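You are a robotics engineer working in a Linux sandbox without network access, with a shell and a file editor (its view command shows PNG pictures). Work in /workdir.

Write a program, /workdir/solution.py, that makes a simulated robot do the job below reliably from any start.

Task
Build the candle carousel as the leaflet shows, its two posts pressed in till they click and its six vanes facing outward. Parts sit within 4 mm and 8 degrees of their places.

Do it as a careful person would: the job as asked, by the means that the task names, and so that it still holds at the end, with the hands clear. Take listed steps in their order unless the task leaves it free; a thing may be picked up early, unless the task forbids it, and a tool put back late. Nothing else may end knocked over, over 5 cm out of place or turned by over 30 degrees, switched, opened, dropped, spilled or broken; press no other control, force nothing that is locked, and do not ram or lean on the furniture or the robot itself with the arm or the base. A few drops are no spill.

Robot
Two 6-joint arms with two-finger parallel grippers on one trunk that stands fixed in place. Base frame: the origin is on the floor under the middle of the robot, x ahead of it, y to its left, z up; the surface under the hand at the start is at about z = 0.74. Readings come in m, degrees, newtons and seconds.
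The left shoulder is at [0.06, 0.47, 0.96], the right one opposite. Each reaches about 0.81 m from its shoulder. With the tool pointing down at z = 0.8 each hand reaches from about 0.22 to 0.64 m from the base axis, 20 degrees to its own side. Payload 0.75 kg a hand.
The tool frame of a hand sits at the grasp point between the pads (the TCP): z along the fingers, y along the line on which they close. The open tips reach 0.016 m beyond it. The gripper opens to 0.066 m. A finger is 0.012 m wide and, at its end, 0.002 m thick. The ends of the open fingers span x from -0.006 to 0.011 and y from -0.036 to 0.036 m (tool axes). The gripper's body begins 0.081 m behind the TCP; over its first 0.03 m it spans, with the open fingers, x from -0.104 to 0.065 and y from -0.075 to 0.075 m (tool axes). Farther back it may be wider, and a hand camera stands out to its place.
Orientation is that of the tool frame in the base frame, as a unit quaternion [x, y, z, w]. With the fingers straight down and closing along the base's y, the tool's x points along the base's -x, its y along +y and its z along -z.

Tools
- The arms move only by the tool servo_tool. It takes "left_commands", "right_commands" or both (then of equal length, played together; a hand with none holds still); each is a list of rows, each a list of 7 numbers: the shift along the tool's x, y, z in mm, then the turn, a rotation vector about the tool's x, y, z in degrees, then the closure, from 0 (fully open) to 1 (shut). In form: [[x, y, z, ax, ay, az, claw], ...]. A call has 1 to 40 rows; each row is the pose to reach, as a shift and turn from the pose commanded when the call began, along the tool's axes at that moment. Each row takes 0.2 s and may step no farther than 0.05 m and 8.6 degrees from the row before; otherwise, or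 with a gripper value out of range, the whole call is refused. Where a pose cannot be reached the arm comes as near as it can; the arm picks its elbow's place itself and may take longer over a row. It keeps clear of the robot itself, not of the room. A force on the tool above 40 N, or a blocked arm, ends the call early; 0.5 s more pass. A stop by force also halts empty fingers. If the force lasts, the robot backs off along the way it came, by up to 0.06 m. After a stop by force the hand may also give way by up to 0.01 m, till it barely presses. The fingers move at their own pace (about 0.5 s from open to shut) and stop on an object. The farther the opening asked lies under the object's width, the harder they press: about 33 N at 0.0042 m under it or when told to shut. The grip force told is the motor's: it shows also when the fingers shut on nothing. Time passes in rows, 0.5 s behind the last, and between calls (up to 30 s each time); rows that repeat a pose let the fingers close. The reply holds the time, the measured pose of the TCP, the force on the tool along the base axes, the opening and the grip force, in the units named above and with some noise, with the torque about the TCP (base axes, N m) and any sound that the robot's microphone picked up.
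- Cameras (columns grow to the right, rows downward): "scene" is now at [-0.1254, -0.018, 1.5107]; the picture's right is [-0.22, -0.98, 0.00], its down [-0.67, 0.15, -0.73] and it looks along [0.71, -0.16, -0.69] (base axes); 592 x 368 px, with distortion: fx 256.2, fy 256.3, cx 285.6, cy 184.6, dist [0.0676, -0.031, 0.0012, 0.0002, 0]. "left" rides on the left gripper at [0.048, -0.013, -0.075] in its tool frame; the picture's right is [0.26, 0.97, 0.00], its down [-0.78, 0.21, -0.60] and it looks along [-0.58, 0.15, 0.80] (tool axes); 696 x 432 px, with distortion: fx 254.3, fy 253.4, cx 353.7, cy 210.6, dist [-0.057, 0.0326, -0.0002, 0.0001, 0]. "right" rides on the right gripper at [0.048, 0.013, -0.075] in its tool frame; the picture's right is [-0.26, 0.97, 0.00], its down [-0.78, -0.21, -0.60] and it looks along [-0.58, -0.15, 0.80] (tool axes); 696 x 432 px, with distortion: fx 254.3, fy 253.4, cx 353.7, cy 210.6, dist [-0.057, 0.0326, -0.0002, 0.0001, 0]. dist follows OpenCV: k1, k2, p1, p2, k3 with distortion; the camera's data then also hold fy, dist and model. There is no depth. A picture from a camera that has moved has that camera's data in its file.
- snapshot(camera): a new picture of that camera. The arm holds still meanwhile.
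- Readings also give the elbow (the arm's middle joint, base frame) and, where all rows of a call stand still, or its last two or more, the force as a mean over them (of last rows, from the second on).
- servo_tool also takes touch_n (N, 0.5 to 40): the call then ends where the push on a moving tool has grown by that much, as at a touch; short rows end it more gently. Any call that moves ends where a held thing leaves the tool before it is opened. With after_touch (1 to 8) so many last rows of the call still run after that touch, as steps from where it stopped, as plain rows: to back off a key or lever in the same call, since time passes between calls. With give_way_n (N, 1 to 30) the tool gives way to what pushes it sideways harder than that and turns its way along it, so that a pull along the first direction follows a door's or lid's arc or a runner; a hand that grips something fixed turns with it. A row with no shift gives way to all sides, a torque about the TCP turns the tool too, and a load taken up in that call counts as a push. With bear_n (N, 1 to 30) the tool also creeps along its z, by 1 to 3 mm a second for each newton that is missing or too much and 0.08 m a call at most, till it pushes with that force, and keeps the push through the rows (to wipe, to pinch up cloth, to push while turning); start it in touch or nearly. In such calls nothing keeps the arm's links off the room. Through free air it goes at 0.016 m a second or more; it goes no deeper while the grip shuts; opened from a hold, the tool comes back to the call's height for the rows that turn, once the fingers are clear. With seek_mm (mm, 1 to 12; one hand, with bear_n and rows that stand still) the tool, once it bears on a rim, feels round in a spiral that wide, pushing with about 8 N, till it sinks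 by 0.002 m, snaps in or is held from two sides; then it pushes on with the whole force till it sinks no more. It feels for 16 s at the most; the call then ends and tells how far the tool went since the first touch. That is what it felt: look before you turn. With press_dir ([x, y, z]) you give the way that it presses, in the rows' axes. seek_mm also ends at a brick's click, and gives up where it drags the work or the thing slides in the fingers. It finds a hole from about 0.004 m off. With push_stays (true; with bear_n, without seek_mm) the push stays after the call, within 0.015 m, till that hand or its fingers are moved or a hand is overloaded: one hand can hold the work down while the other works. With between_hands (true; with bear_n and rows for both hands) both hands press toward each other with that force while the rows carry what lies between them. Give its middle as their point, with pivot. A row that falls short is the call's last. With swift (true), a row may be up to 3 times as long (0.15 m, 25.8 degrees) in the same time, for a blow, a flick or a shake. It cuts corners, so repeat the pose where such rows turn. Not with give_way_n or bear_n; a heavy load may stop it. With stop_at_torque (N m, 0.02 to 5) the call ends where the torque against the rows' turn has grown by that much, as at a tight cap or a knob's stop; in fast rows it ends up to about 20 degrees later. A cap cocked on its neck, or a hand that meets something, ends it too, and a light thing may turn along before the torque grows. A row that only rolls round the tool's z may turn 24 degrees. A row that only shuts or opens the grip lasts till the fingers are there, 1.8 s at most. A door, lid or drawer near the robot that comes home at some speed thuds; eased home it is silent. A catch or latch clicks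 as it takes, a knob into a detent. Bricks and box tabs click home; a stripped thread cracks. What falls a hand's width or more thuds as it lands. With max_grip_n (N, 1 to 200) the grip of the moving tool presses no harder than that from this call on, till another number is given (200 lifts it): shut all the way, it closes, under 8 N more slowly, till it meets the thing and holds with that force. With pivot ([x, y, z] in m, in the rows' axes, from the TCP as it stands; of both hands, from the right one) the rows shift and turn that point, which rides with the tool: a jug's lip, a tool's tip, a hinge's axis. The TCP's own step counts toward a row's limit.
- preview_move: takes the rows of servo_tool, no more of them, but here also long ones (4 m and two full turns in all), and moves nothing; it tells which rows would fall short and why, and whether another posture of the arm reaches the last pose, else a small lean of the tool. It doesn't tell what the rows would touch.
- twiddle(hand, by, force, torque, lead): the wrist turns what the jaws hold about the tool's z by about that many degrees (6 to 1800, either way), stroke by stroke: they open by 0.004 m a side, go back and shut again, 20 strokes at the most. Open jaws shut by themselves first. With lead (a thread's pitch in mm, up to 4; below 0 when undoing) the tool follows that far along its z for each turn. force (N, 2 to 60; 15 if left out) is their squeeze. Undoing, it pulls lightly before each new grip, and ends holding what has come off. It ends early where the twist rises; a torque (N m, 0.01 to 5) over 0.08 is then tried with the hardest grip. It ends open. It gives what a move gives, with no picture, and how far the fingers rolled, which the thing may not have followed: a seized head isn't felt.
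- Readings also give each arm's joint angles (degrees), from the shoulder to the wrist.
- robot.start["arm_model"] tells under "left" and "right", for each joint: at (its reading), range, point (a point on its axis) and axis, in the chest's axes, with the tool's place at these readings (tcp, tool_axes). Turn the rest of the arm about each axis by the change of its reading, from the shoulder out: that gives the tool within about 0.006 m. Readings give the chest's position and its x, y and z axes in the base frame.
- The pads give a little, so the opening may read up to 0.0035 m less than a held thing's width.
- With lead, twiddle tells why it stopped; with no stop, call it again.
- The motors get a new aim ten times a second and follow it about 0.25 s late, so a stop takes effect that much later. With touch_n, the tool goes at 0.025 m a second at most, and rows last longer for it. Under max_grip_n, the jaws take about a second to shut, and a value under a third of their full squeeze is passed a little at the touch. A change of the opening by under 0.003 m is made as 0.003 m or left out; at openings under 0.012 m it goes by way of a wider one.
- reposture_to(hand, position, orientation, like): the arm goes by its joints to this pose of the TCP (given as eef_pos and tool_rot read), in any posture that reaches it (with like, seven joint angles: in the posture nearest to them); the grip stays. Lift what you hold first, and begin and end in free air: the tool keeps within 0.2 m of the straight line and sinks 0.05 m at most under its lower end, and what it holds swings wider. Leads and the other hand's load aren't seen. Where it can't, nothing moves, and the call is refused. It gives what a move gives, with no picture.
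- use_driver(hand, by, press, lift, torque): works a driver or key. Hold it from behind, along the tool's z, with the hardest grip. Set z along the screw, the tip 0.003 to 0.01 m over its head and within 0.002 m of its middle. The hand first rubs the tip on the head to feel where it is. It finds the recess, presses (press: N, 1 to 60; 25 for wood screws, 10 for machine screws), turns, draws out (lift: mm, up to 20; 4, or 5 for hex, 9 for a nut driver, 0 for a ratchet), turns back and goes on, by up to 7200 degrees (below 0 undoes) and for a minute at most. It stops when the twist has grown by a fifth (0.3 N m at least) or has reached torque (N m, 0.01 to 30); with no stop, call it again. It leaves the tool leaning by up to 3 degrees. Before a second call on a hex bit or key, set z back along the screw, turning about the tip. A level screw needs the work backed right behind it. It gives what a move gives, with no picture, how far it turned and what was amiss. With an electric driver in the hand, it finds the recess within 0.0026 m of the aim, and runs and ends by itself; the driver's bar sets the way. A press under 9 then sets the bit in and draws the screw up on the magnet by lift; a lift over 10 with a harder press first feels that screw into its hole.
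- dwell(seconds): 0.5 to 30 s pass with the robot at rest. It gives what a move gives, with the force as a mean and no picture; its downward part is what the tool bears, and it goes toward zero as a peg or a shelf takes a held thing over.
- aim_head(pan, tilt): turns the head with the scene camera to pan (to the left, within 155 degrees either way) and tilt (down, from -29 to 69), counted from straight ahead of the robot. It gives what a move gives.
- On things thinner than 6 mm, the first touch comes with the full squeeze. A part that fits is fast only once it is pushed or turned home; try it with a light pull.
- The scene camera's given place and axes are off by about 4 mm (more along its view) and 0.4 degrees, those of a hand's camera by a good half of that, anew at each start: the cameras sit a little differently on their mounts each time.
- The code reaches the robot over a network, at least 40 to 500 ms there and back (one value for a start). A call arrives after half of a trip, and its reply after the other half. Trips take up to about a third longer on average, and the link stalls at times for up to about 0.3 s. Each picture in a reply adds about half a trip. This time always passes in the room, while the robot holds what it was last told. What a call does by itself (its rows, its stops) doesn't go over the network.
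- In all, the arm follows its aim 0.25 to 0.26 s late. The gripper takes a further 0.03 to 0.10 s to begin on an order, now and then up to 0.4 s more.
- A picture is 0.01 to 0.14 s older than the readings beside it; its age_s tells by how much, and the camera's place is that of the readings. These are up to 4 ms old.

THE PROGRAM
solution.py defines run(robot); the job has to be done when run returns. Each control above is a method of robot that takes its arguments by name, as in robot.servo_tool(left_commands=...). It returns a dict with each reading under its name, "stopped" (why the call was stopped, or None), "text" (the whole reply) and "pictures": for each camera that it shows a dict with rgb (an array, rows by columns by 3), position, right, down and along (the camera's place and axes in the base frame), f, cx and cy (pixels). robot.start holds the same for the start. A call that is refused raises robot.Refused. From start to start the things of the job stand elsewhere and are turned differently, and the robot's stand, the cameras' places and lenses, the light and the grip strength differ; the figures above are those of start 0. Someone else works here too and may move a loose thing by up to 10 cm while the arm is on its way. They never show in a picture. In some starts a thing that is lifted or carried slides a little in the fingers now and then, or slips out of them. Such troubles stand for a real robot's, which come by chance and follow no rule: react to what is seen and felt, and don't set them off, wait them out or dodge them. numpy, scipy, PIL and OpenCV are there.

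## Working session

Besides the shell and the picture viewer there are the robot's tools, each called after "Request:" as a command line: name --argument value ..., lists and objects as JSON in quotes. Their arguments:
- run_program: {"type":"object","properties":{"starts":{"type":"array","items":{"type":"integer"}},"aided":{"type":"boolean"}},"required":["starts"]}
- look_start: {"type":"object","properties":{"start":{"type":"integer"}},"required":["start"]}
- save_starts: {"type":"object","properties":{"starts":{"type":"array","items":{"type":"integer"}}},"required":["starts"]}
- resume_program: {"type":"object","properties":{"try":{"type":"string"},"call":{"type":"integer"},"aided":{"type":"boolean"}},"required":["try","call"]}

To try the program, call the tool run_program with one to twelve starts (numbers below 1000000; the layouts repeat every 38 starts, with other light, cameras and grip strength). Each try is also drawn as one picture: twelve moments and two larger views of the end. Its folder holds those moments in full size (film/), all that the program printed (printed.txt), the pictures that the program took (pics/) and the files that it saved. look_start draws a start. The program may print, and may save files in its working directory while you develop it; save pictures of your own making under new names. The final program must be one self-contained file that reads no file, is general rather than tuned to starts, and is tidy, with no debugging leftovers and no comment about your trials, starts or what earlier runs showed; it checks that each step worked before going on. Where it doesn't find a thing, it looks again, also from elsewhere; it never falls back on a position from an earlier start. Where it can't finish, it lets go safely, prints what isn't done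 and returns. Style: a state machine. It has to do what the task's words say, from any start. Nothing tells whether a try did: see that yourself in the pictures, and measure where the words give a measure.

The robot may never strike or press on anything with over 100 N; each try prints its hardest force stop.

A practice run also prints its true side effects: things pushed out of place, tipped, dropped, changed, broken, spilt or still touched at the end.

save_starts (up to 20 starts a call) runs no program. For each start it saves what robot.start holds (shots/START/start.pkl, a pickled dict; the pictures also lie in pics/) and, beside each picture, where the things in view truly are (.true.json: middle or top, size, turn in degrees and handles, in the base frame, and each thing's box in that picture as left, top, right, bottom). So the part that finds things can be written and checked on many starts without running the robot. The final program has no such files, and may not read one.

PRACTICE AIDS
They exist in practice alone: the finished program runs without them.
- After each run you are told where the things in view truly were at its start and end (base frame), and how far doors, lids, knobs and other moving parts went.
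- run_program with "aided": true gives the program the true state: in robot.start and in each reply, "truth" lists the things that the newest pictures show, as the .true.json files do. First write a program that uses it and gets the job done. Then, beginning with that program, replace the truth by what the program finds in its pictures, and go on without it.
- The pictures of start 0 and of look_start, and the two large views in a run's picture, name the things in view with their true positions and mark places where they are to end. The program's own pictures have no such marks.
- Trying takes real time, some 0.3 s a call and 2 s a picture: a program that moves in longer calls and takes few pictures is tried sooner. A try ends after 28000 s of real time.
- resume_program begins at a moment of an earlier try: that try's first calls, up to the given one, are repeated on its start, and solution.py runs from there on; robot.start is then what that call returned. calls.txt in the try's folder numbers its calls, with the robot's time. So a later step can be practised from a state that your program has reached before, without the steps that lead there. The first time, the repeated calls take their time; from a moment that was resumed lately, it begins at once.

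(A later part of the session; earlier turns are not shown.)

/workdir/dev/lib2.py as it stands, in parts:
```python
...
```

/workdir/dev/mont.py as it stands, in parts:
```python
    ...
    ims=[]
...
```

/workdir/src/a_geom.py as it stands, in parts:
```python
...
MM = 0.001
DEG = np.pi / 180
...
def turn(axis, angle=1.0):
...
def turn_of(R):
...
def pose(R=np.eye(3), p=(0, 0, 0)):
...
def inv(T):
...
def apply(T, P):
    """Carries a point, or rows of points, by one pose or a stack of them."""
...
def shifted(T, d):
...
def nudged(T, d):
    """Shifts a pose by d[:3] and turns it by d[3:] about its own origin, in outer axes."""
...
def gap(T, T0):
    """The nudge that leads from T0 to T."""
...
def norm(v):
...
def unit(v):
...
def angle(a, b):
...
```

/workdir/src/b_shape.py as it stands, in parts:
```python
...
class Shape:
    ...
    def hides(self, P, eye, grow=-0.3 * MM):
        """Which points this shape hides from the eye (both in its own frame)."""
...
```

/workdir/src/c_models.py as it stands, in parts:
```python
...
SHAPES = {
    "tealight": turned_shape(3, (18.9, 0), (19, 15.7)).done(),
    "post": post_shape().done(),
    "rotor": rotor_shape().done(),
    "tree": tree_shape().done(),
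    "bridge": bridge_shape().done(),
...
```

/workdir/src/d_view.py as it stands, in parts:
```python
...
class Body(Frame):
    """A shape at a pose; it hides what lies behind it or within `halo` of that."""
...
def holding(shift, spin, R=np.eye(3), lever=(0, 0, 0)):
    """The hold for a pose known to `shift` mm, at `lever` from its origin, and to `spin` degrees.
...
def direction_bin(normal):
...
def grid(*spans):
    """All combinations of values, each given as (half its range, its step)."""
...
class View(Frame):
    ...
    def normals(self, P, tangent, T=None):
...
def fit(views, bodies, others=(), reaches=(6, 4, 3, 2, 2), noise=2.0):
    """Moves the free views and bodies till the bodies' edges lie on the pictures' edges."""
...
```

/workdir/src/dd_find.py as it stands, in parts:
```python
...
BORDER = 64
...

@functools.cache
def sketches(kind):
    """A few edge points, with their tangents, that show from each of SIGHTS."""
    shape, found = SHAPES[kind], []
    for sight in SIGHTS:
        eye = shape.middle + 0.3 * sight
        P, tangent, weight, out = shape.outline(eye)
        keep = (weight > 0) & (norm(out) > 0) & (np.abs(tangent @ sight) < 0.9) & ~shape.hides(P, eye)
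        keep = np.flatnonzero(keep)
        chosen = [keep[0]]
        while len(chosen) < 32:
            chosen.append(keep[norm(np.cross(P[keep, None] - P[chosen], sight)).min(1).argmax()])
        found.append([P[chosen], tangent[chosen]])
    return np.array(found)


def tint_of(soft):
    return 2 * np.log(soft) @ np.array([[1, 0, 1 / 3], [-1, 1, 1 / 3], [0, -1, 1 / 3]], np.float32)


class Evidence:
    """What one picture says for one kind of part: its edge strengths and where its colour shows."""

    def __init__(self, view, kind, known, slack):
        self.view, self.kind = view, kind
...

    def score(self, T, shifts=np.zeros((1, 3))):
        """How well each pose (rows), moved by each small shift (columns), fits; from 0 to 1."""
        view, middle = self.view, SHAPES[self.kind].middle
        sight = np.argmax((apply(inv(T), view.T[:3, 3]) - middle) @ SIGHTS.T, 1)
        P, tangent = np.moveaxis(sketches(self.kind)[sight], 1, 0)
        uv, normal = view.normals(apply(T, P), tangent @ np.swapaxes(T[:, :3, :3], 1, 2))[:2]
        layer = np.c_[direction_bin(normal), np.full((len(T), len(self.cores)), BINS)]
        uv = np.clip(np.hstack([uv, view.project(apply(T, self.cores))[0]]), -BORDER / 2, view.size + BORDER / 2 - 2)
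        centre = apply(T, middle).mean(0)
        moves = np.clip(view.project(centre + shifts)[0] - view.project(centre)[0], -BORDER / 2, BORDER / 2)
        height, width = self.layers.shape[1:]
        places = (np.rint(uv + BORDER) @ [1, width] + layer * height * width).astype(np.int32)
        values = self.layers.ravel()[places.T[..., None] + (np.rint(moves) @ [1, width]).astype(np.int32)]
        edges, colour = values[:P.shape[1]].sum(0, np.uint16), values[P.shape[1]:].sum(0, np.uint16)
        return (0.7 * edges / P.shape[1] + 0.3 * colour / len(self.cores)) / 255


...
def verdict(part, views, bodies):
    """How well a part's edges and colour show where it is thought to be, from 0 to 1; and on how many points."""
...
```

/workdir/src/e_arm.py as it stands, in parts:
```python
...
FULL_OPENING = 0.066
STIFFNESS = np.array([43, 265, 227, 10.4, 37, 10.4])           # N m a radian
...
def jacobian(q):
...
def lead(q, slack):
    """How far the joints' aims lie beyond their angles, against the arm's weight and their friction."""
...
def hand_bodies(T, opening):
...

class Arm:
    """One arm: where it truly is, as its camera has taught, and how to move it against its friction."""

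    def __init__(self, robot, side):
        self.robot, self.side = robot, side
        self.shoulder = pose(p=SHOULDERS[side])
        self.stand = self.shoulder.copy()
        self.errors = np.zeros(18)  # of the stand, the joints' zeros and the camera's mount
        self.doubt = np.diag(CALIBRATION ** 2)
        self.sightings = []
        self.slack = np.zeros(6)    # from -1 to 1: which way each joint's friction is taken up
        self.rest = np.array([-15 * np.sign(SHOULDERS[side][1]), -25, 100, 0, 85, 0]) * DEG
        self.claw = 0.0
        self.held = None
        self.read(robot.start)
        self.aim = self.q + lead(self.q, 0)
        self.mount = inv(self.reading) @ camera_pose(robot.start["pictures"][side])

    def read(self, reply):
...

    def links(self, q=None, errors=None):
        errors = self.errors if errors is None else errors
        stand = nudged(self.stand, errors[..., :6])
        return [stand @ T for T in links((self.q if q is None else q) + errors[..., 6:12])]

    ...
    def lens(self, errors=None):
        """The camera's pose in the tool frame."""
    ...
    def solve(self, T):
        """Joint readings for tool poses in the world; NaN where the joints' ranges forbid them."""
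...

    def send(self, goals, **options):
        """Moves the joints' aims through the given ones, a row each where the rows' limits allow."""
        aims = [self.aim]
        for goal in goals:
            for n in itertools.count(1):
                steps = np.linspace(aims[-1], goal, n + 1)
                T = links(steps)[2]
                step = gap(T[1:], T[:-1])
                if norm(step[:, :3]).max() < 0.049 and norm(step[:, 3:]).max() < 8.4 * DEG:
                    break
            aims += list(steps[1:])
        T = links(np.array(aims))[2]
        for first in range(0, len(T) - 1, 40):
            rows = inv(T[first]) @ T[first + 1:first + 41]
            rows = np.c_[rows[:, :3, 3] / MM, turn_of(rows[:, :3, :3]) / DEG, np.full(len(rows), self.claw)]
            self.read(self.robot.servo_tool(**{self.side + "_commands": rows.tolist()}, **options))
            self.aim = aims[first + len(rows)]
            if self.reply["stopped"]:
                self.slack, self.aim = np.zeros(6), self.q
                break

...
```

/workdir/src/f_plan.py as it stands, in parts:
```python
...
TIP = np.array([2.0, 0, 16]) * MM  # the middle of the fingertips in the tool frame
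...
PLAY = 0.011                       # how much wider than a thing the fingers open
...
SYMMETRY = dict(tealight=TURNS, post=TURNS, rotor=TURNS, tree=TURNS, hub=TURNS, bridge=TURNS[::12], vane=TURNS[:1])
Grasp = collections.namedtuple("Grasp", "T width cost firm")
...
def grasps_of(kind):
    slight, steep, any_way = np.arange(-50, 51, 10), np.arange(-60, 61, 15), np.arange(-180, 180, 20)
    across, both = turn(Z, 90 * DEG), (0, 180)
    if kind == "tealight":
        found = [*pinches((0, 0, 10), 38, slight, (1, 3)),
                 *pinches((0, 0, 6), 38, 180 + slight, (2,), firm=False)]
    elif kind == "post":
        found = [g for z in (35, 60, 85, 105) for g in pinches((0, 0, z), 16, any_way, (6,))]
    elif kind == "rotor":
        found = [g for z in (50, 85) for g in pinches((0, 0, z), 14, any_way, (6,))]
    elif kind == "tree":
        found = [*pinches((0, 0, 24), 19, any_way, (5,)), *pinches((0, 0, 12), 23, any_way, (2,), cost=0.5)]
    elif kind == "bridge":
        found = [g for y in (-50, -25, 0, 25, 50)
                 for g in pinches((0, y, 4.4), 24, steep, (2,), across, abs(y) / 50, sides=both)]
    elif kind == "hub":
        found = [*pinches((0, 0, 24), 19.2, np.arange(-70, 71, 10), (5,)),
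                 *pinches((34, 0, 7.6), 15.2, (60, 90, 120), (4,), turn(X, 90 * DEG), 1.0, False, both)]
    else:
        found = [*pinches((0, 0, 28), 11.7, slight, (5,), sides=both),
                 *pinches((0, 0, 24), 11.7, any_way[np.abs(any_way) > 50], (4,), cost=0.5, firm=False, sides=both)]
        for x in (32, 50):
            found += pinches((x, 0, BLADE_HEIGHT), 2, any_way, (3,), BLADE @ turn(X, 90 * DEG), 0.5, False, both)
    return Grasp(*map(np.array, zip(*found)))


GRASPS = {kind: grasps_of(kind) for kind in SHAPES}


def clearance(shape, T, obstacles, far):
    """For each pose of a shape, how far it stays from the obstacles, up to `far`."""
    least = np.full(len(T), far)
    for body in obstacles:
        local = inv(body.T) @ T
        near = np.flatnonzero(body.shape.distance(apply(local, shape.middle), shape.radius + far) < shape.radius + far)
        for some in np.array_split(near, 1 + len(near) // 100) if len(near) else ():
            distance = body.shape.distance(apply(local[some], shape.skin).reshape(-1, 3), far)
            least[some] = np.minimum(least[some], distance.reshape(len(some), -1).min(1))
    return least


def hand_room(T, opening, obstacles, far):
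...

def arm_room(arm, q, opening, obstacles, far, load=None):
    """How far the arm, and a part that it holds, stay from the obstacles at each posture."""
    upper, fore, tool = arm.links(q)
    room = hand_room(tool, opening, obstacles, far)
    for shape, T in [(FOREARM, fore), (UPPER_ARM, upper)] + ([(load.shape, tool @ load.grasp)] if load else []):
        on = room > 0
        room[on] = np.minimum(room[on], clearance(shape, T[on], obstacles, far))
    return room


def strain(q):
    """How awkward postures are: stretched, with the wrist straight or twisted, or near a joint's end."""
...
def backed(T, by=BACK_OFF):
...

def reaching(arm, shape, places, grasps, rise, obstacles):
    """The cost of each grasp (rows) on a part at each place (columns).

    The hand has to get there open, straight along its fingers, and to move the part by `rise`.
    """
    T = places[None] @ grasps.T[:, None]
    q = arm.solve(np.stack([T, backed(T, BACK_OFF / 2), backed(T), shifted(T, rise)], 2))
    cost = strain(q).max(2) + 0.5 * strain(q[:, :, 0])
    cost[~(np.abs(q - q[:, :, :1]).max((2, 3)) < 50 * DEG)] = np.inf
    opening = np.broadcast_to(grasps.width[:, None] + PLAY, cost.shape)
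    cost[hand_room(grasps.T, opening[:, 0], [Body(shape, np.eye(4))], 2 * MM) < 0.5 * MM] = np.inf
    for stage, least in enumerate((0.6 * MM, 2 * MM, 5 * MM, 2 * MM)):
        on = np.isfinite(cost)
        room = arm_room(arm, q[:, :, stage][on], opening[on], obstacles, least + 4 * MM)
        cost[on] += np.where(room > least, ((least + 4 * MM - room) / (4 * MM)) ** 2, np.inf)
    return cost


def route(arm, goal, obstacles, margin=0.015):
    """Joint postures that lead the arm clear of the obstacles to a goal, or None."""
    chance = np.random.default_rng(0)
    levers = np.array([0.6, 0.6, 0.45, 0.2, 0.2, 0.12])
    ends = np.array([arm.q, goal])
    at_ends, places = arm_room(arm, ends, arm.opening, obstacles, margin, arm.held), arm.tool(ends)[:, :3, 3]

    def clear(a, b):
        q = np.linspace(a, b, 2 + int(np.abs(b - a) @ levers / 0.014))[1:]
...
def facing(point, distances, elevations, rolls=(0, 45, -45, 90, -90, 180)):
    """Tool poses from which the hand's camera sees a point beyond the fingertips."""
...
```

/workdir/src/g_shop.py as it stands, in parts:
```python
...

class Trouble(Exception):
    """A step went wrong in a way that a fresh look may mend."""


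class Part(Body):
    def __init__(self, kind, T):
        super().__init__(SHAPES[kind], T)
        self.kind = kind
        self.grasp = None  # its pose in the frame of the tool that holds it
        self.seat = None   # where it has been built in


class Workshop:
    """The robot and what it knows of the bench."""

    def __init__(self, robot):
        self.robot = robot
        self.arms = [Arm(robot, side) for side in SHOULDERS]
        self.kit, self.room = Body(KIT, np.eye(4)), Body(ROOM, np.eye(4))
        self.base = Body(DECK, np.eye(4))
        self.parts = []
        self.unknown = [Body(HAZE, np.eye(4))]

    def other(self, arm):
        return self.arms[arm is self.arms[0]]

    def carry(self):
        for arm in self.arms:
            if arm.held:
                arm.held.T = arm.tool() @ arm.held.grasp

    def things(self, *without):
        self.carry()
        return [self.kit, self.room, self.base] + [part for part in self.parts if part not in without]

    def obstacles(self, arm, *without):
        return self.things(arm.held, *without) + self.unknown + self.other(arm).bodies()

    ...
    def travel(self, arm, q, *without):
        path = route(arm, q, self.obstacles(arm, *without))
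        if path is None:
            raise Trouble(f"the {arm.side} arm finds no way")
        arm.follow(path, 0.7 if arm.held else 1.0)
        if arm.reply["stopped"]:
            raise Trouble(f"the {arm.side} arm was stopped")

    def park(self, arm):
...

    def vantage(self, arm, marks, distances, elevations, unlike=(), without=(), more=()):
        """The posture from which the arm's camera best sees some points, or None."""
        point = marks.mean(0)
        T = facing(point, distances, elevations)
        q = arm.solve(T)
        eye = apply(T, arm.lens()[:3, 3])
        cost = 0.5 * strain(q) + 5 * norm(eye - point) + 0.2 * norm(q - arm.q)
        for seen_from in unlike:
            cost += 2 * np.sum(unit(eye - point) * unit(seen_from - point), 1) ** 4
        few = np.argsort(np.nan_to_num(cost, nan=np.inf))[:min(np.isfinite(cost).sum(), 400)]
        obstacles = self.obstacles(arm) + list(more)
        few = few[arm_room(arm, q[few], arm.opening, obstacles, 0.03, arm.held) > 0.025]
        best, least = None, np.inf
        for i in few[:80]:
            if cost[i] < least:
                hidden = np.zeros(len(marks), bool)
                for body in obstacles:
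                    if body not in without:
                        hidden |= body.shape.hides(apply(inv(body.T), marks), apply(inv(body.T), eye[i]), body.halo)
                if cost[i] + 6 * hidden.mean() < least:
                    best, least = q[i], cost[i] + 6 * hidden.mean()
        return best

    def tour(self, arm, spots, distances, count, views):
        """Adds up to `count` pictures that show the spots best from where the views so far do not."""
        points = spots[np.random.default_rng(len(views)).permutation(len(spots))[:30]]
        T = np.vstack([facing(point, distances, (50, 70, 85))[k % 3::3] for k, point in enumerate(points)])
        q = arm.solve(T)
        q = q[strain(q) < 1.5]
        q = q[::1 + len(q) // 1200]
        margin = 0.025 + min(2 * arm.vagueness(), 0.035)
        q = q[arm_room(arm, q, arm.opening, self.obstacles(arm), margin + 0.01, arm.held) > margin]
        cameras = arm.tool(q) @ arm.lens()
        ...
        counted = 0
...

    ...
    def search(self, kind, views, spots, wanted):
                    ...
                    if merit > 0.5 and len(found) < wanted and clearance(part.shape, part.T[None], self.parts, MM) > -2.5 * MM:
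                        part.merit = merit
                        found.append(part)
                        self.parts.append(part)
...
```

```bash
cd /workdir; export OMP_NUM_THREADS=1; python - <<'EOF'
s=open('src/e_arm.py').read()
s=s.replace('''        self.held = None
        self.read(robot.start)''','''        self.held = None
        self.other = None
        self.read(robot.start)''')
s=s.replace('''    def links(self, q=None, errors=None):''','''    def servo(self, rows, **options):
        reply = self.robot.servo_tool(**{self.side + "_commands": rows}, **options)
        self.read(reply)
        self.other.read(reply)
        self.clicks += "snap" in reply["text"]
        if reply["stopped"]:
            self.slack, self.aim = np.zeros(6), self.q
        return not reply["stopped"]

    def links(self, q=None, errors=None):''')
s=s.replace("        self.claw = 0.0\n","        self.claw = 0.0\n        self.clicks = 0\n")
a=s.index('    def send(self'); 
s=s[:a]+'''    def send(self, goals):
        """Moves the joints' aims through the given ones, a row each where the rows' limits allow."""
        aims = [self.aim]
        for goal in goals:
            for n in itertools.count(1):
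                steps = np.linspace(aims[-1], goal, n + 1)
                T = links(steps)[2]
                step = gap(T[1:], T[:-1])
                if norm(step[:, :3]).max() < 0.049 and norm(step[:, 3:]).max() < 8.4 * DEG:
                    break
            aims += list(steps[1:])
        T = links(np.array(aims))[2]
        for first in range(0, len(T) - 1, 40):
            rows = inv(T[first]) @ T[first + 1:first + 41]
            rows = np.c_[rows[:, :3, 3] / MM, turn_of(rows[:, :3, :3]) / DEG, np.full(len(rows), self.claw)]
            self.aim = aims[first + len(rows)]
            if not self.servo(rows.tolist()):
                raise Trouble(f"the {self.side} arm was stopped: {self.reply['stopped']}")

    def follow(self, path, speed=1.0, touching=False):
        """Moves through joint readings, taking up each joint's friction the way it is to go.

        A move that may end `touching` something keeps its push, which the next move gives up.
        """
        path = np.vstack([self.q, path])
        fine = np.vstack([np.linspace(a, b, 8, endpoint=False) for a, b in zip(path, path[1:])] + [path[-1]])
        T = links(fine)[2]
        step = gap(T[1:], T[:-1])
        length = np.r_[0, np.cumsum(np.maximum(norm(step[:, :3]) / 0.044, norm(step[:, 3:]) / (7.6 * DEG)) + 1e-9)]
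        pace = np.ones(int(np.ceil(length[-1] / speed)))
        pace = np.r_[0.5, pace, 0.5, 0.2] if len(pace) > 1 and speed > 0.2 else pace
        marks = np.r_[0, np.cumsum(pace)] / pace.sum() * length[-1]
        rows = np.stack([np.interp(marks, length, column) for column in fine.T], 1)
        slack = [self.slack]
        for change in np.diff(rows, axis=0):
            slack.append(slack[-1] + np.clip(np.abs(change) / (0.06 * DEG), 0, 1) * (np.sign(change) - slack[-1]))
        self.slack = slack[-1]
        self.send(rows + lead(rows, np.array([slack[1]] + slack[1:])))
        if not touching:
            idle = lead(self.q, 0)
            moved = ((self.q - path[0]) * self.slack > 0.2 * DEG) & (np.abs(self.slack) > 0.7)
            felt = np.clip((self.aim - self.q - idle) / (lead(self.q, 1) - idle), -1, 1)
            self.slack = np.where(moved, np.sign(self.slack), felt)
            self.aim = self.q + lead(self.q, self.slack)

    def postures(self, *poses):
        """The joint readings along straight lines through tool poses."""
        way, poses = [], (self.tool(), *poses)
        for start, end in zip(poses, poses[1:]):
            step = gap(end, start)
            n = 1 + int(max(norm(step[:3]) / 0.012, norm(step[3:]) / (3 * DEG)))
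            way += list(nudged(start, np.outer(np.arange(1, n + 1) / n, step)))
        path = self.solve(np.array(way))
        if not np.abs(np.diff(np.vstack([self.q, path]), axis=0)).max() < 60 * DEG:
            raise Trouble(f"the {self.side} arm is at the end of its reach")
        return path

    def line(self, *poses, speed=0.25, touching=False):
        self.follow(self.postures(*poses), speed, touching)

    def peck(self, T, lift):
        """Rises above a tool pose and comes down on it, each time with the joints' friction set alike."""
        top, bottom = self.postures(shifted(T, lift))[-1], self.postures(T)[-1]
        self.slack = np.clip((bottom - top) / (0.15 * DEG), -1, 1)
        way = np.linspace(top, bottom, 5)
        self.send([top + lead(top, -self.slack)] * 2 + list(way + lead(way, self.slack)))

    def bear(self, q, force):
        """Pushes with a force, given in the world, from the posture q."""
        aim = q + lead(q, 0) + jacobian(q)[:3].T @ (self.stand[:3, :3].T @ force) / STIFFNESS
        self.slack = np.zeros(6)
        self.send([*np.linspace(self.aim, aim, 4)[1:], aim, aim])

    def relax(self):
        """Gives up any push, so that the arm neither creeps nor springs."""
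        self.slack = np.zeros(6)
        self.send(np.linspace(self.aim, self.q + lead(self.q, 0), 3)[1:])

    def grip(self, opening, force=200):
        self.claw = float(np.clip(1 - opening / FULL_OPENING, 0, 1))
        self.servo([[0.0] * 6 + [self.claw]] * 2, max_grip_n=force)
'''
s=s.replace('''class Arm:''','''class Trouble(Exception):
    """A step went wrong in a way that a fresh look may mend."""


class Arm:''')
open('src/e_arm.py','w').write(s)

s=open('src/dd_find.py').read()
s=s.replace('''    def score(self, T,''','''    def marks(self, T):
        """How well the holes in a part's top show at each pose; from 0 to 1."""
        edges = SHAPES[self.kind].edges
        P, tangent = np.hsplit(edges[np.sum(edges[:, 6:9] * edges[:, 9:12], 1) > 0.99, :6], 2)
        uv, normal = self.view.normals(apply(T, P), tangent @ np.swapaxes(T[:, :3, :3], 1, 2))[:2]
        u, v = np.moveaxis(np.rint(np.clip(uv, -1, self.view.size)).astype(int) + BORDER, -1, 0)
        return self.layers[direction_bin(normal), v, u].mean(1) / 255

    def score(self, T,''')
open('src/dd_find.py','w').write(s)

s=open('src/g_shop.py').read()
a=s.index('class Trouble'); b=s.index('class Workshop')
s=s[:a]+'''class Part(Body):
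    def __init__(self, kind, T):
        super().__init__(SHAPES[kind], T)
        self.kind = kind
        self.grasp = None   # its pose in the frame of the tool that holds it
        self.seat = None    # where it has been built in
        self.parent = None  # the part that it rides on, at the pose `local`
        self.local = None
        self.clicked = False


'''+s[b:]
s=s.replace('''        self.kit, self.room = Body''','''        self.arms[0].other, self.arms[1].other = self.arms[::-1]
        self.kit, self.room = Body''')
s=s.replace('''    def other(self, arm):
        return self.arms[arm is self.arms[0]]

''','').replace('self.other(arm)','arm.other')
s=s.replace('''                arm.held.T = arm.tool() @ arm.held.grasp
''','''                arm.held.T = arm.tool() @ arm.held.grasp
        for part in self.parts:
            if part.parent:
                part.T = part.parent.T @ part.local
''')
s=s.replace('''        if arm.reply["stopped"]:
            raise Trouble(f"the {arm.side} arm was stopped")
''','''        if norm(arm.tool()[:3, 3] - arm.tool(q)[:3, 3]) > 0.025:
            raise Trouble(f"the {arm.side} arm fell short")
''')
s=s.replace('''        self.parts = []
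''','''        self.parts = []
        self.chance = np.random.default_rng(0)
        self.setbacks = 0  # in the step at hand; they make the choices vary
''',1)
a=s.index('    def vantage'); b=s.index('    def tour')
s=s[:a]+'''    def whim(self, cost):
        return cost + 0.4 * min(self.setbacks, 4) * self.chance.random(np.shape(cost))

    def vantage(self, arm, marks, unlike, more=()):
        """The posture from which the arm's camera sees some points well and crosswise to another, or None."""
        point = marks.mean(0)
        T = facing(point, (0.05, 0.08, 0.12, 0.18, 0.25), (5, 20, 35, 50))
        q = arm.solve(T)
        eye = apply(T, arm.lens()[:3, 3])
        cost = 0.4 * strain(q) + 8 * norm(eye - point) + 0.1 * norm(q - arm.q)
        cost = self.whim(cost + 2 * (unit(eye - point) @ unit(unlike - point)) ** 2)
        few = np.argsort(np.nan_to_num(cost, nan=np.inf))[:min(np.isfinite(cost).sum(), 1000)]
        obstacles = self.obstacles(arm) + list(more)
        few = few[arm_room(arm, q[few], arm.opening, obstacles, 0.03, arm.held) > 0.025]
        best, least = None, np.inf
        for i in few[:150]:
            if cost[i] < least:
                hidden = np.zeros(len(marks), bool)
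                for body in obstacles:
                    hidden |= body.shape.hides(apply(inv(body.T), marks), apply(inv(body.T), eye[i]), body.halo)
                if cost[i] + 6 * hidden.mean() < least:
                    best, least = q[i], cost[i] + 6 * hidden.mean()
        return best

'''+s[b:]
s=s.replace("                        part.merit = merit\n","")
s+='''
    def refit(self, parts, views, holds, reaches=(6, 4, 3, 2, 2)):
        """Fits known parts to new pictures, and gives the merit of each."""
        bodies = self.things(self.room)
        for part, hold in zip(parts, holds):
            part.prior, part.hold = part.T.copy(), hold
        fit(views, parts, bodies, reaches)
        for part in parts:
            part.hold = None
            if part.parent:
                part.local = inv(part.parent.T) @ part.T
            for arm in self.arms:
                if arm.held is part:
                    part.grasp = inv(arm.tool()) @ part.T
        self.carry()
        return [verdict(part, views, bodies) for part in parts]

    def riders(self, parent):
        return [part for part in self.parts if part.parent is parent]

    def track(self, parent, views):
        """Follows the rotor or the hub, which may have spun, with what rides on it."""
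        spins = np.arange(-180, 180, 2)
        T = parent.T @ pose(turn(Z, spins * DEG))
        score = -0.0004 * np.abs(spins) - 0.04 * np.minimum(np.abs(spins) / 10, 1)
        loose = holding((1.5, 1.5, 1), (2, 2, 0.01), parent.T[:3, :3]) if parent.kind == "hub" else \\
            holding((0.5, 0.5, 1), (3, 3, 0.01), parent.T[:3, :3])
        self.refit([parent], views, [loose], (8, 6, 4, 3))
        T = parent.T @ pose(turn(Z, spins * DEG))
        riders = self.riders(parent)
        for view in views:
            score = score + Evidence(view, parent.kind, (), 1).marks(T) / len(views)
            evidence = Evidence(view, riders[0].kind, (), 3) if riders else None
            for rider in riders:
                score = score + evidence.score(T @ rider.local)[:, 0] / len(views)
        parent.T = T[np.argmax(score)]
        return self.refit([parent], views, [holding(0.7, (1, 1, 3), parent.T[:3, :3])], (4, 3, 2, 2))[0]

    def feel(self, arm, views):
        """Finds how a held part lies in the fingers, between which it may have slid and swung."""
        self.carry()
        part, tool = arm.held, arm.tool()
        pinch = apply(tool, TIP - Z * 0.004)

        def settled(T):
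            part.grasp = inv(tool) @ T
            hold = holding((1.5, 0.5, 1.5), (1.5, 4, 1.5), tool[:3, :3], pinch - T[:3, 3])
            return self.refit([part], views, [hold], (8, 6, 4, 3, 2, 2))[0][0], part.T

        start = part.T
        merit, T = settled(start)
        if merit < 0.6:
            x, z, swing = grid((0.015, 0.003), (0.015, 0.003), (60 * DEG, 4 * DEG)).T
            tip = pose(p=TIP - Z * 0.004)
            tries = tool @ tip @ pose(turn(Y, swing), np.c_[x, 0 * x, z]) @ inv(tool @ tip) @ start
            score = sum(Evidence(view, part.kind, (), 3).score(tries)[:, 0] for view in views)
            for k in np.argsort(-score)[:24:4]:
                better, there = settled(tries[k])
                if better > merit + 0.08:
                    merit, T = better, there
        part.grasp = inv(tool) @ T
        self.carry()
        return merit
'''
s=s.replace('''        T = parent.T @ pose(turn(Z, spins * DEG))
        score = -0.0004''','''        score = -0.0004''')
open('src/g_shop.py','w').write(s)

s=open('src/f_plan.py').read()
s=s.replace('''def route(''','''@functools.cache
def pairings(kind):
    """The cost of one hand with each grasp meeting the other with each grasp, at each of the part's like turns."""
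    grasps, spins = GRASPS[kind], SYMMETRY[kind][::3] if len(SYMMETRY[kind]) > 2 else SYMMETRY[kind]
    cost = np.full((len(grasps.T), len(grasps.T), len(spins)), np.inf)
    if kind != "tealight":
        for i, (T, width) in enumerate(zip(grasps.T, grasps.width)):
            cost[i] = meeting(T, width, spins[None] @ grasps.T[:, None], grasps.width[:, None])
    return cost, spins


def meeting(T, width, others, widths):
    """The cost of a hand at T meeting a second one at each of the other poses, on the same part."""
    apart = angle(others[..., :3, 2], T[:3, 2]) / DEG
    cost = np.where(apart > 65, (np.maximum(110 - apart, 0) / 45) ** 2, np.inf)
    openings = np.broadcast_to(widths + PLAY, cost.shape)
    for first, second in ((T, others), (T, backed(others, 0.02)), (backed(T, 0.02), others)):
        on = np.isfinite(cost)
        room = hand_room(second[on], openings[on], hand_bodies(first, width + PLAY), 12 * MM)
        cost[on] += np.where(room > 4 * MM, ((12 * MM - room) / (8 * MM)) ** 2, np.inf)
    return cost


def route(''')
s=s.replace('''def reaching(arm, shape, places, grasps, rise, obstacles):''','''def reaching(arm, places, grasps, rise, obstacles):''')
s=s.replace('''    cost[hand_room(grasps.T, opening[:, 0], [Body(shape, np.eye(4))], 2 * MM) < 0.5 * MM] = np.inf
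''','')
a=s.index('GRASPS = {'); b=s.index('def clearance')
s=s[:a]+s[b:]
s=s.replace('''    return Grasp(*map(np.array, zip(*found)))
''','''    found = Grasp(*map(np.array, zip(*found)))
    fits = hand_room(found.T, found.width + PLAY, [Body(SHAPES[kind], np.eye(4))], 2 * MM) > 0.5 * MM
    return Grasp(*(values[fits] for values in found))
''')
s=s.replace('''def arm_room(''','''GRASPS = {kind: grasps_of(kind) for kind in SHAPES}


def arm_room(''')
open('src/f_plan.py','w').write(s)
EOF
cat > dev/t3.py <<'EOF'
exec(open('dev/lib2.py').read())
for k in SHAPES:
    t=time.time(); c,sp=pairings(k); print(k,c.shape,'%.1fs'%(time.time()-t),np.isfinite(c).mean(),(c<.3).mean(),np.isfinite(c.min((1,2))).mean())
g=GRASPS['vane']; c=pairings('vane')[0][:,:,0]
for i in range(0,len(g.T),3): print(apply(g.T[i],TIP)/MM,g.T[i][:3,2],g.firm[i],'%.2f'%c[i][g.firm].min())
EOF
python dev/t3.py
```

```text
tealight (33, 33, 8) 0.0s 0.0 0.0 0.0
post (68, 68, 8) 3.7s 0.2719506920415225 0.19350129757785467 1.0
rotor (22, 22, 8) 0.4s 0.10046487603305786 0.06456611570247933 0.8181818181818182
tree (36, 36, 8) 1.1s 0.09423225308641975 0.035493827160493825 1.0
bridge (84, 84, 2) 0.4s 0.10487528344671201 0.06462585034013606 0.7380952380952381
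hub (20, 20, 8) 0.2s 0.3675 0.24375 1.0
vane (100, 100, 1) 1.0s 0.2862 0.2095 0.92
[ 3.83  0.   24.79] [ 0.77  0.   -0.64] True inf
[ 3.21  0.   24.17] [ 0.64  0.   -0.77] True inf
[ 1.71  0.   23.3 ] [ 0.34  0.   -0.94] True inf
[ 0.87  0.   23.08] [ 0.17  0.   -0.98] True inf
[-0.87  0.   23.08] [-0.17  0.   -0.98] True inf
[-1.71  0.   23.3 ] [-0.34  0.   -0.94] True inf
[-3.21  0.   24.17] [-0.64  0.   -0.77] True inf
[-3.83  0.   24.79] [-0.77  0.   -0.64] True inf
[ 1.37  0.   27.76] [0.34 0.   0.94] False inf
[ 2.57  0.   27.06] [0.64 0.   0.77] False inf
[ 3.94  0.   24.69] [0.98 0.   0.17] False inf
[ 3.94  0.   23.31] [ 0.98  0.   -0.17] False inf
[-3.46  0.   22.  ] [-0.87  0.   -0.5 ] False inf
[-3.94  0.   24.69] [-0.98  0.    0.17] False inf
[-1.37  0.   27.76] [-0.34  0.    0.94] False inf
[32.   -2.65 24.6 ] [ 0.   -0.88 -0.47] False 0.69
[33.93 -2.03 24.93] [ 0.64 -0.68 -0.36] False inf
[33.03  2.49 27.31] [0.34 0.83 0.44] False 0.07
[32.    2.65 27.4 ] [0.   0.88 0.47] False 0.00
[30.07  2.03 27.07] [-0.64  0.68  0.36] False 0.00
[29.4   1.33 26.7 ] [-0.87  0.44  0.23] False 0.00
[29.05 -0.46 25.76] [-0.98 -0.15 -0.08] False 0.00
[29.4  -1.33 25.3 ] [-0.87 -0.44 -0.23] False 0.00
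[30.97 -2.49 24.69] [-0.34 -0.83 -0.44] False 0.22
[50.   -2.65 24.6 ] [ 0.   -0.88 -0.47] False 0.69
[51.93 -2.03 24.93] [ 0.64 -0.68 -0.36] False inf
[51.93  2.03 27.07] [0.64 0.68 0.36] False 0.02
[51.03  2.49 27.31] [0.34 0.83 0.44] False 0.00
[48.97  2.49 27.31] [-0.34  0.83  0.44] False 0.00
[48.07  2.03 27.07] [-0.64  0.68  0.36] False 0.00
[47.05  0.46 26.24] [-0.98  0.15  0.08] False 0.00
[47.05 -0.46 25.76] [-0.98 -0.15 -0.08] False 0.00
[48.07 -2.03 24.93] [-0.64 -0.68 -0.36] False 0.01
[48.97 -2.49 24.69] [-0.34 -0.83 -0.44] False 0.22
```

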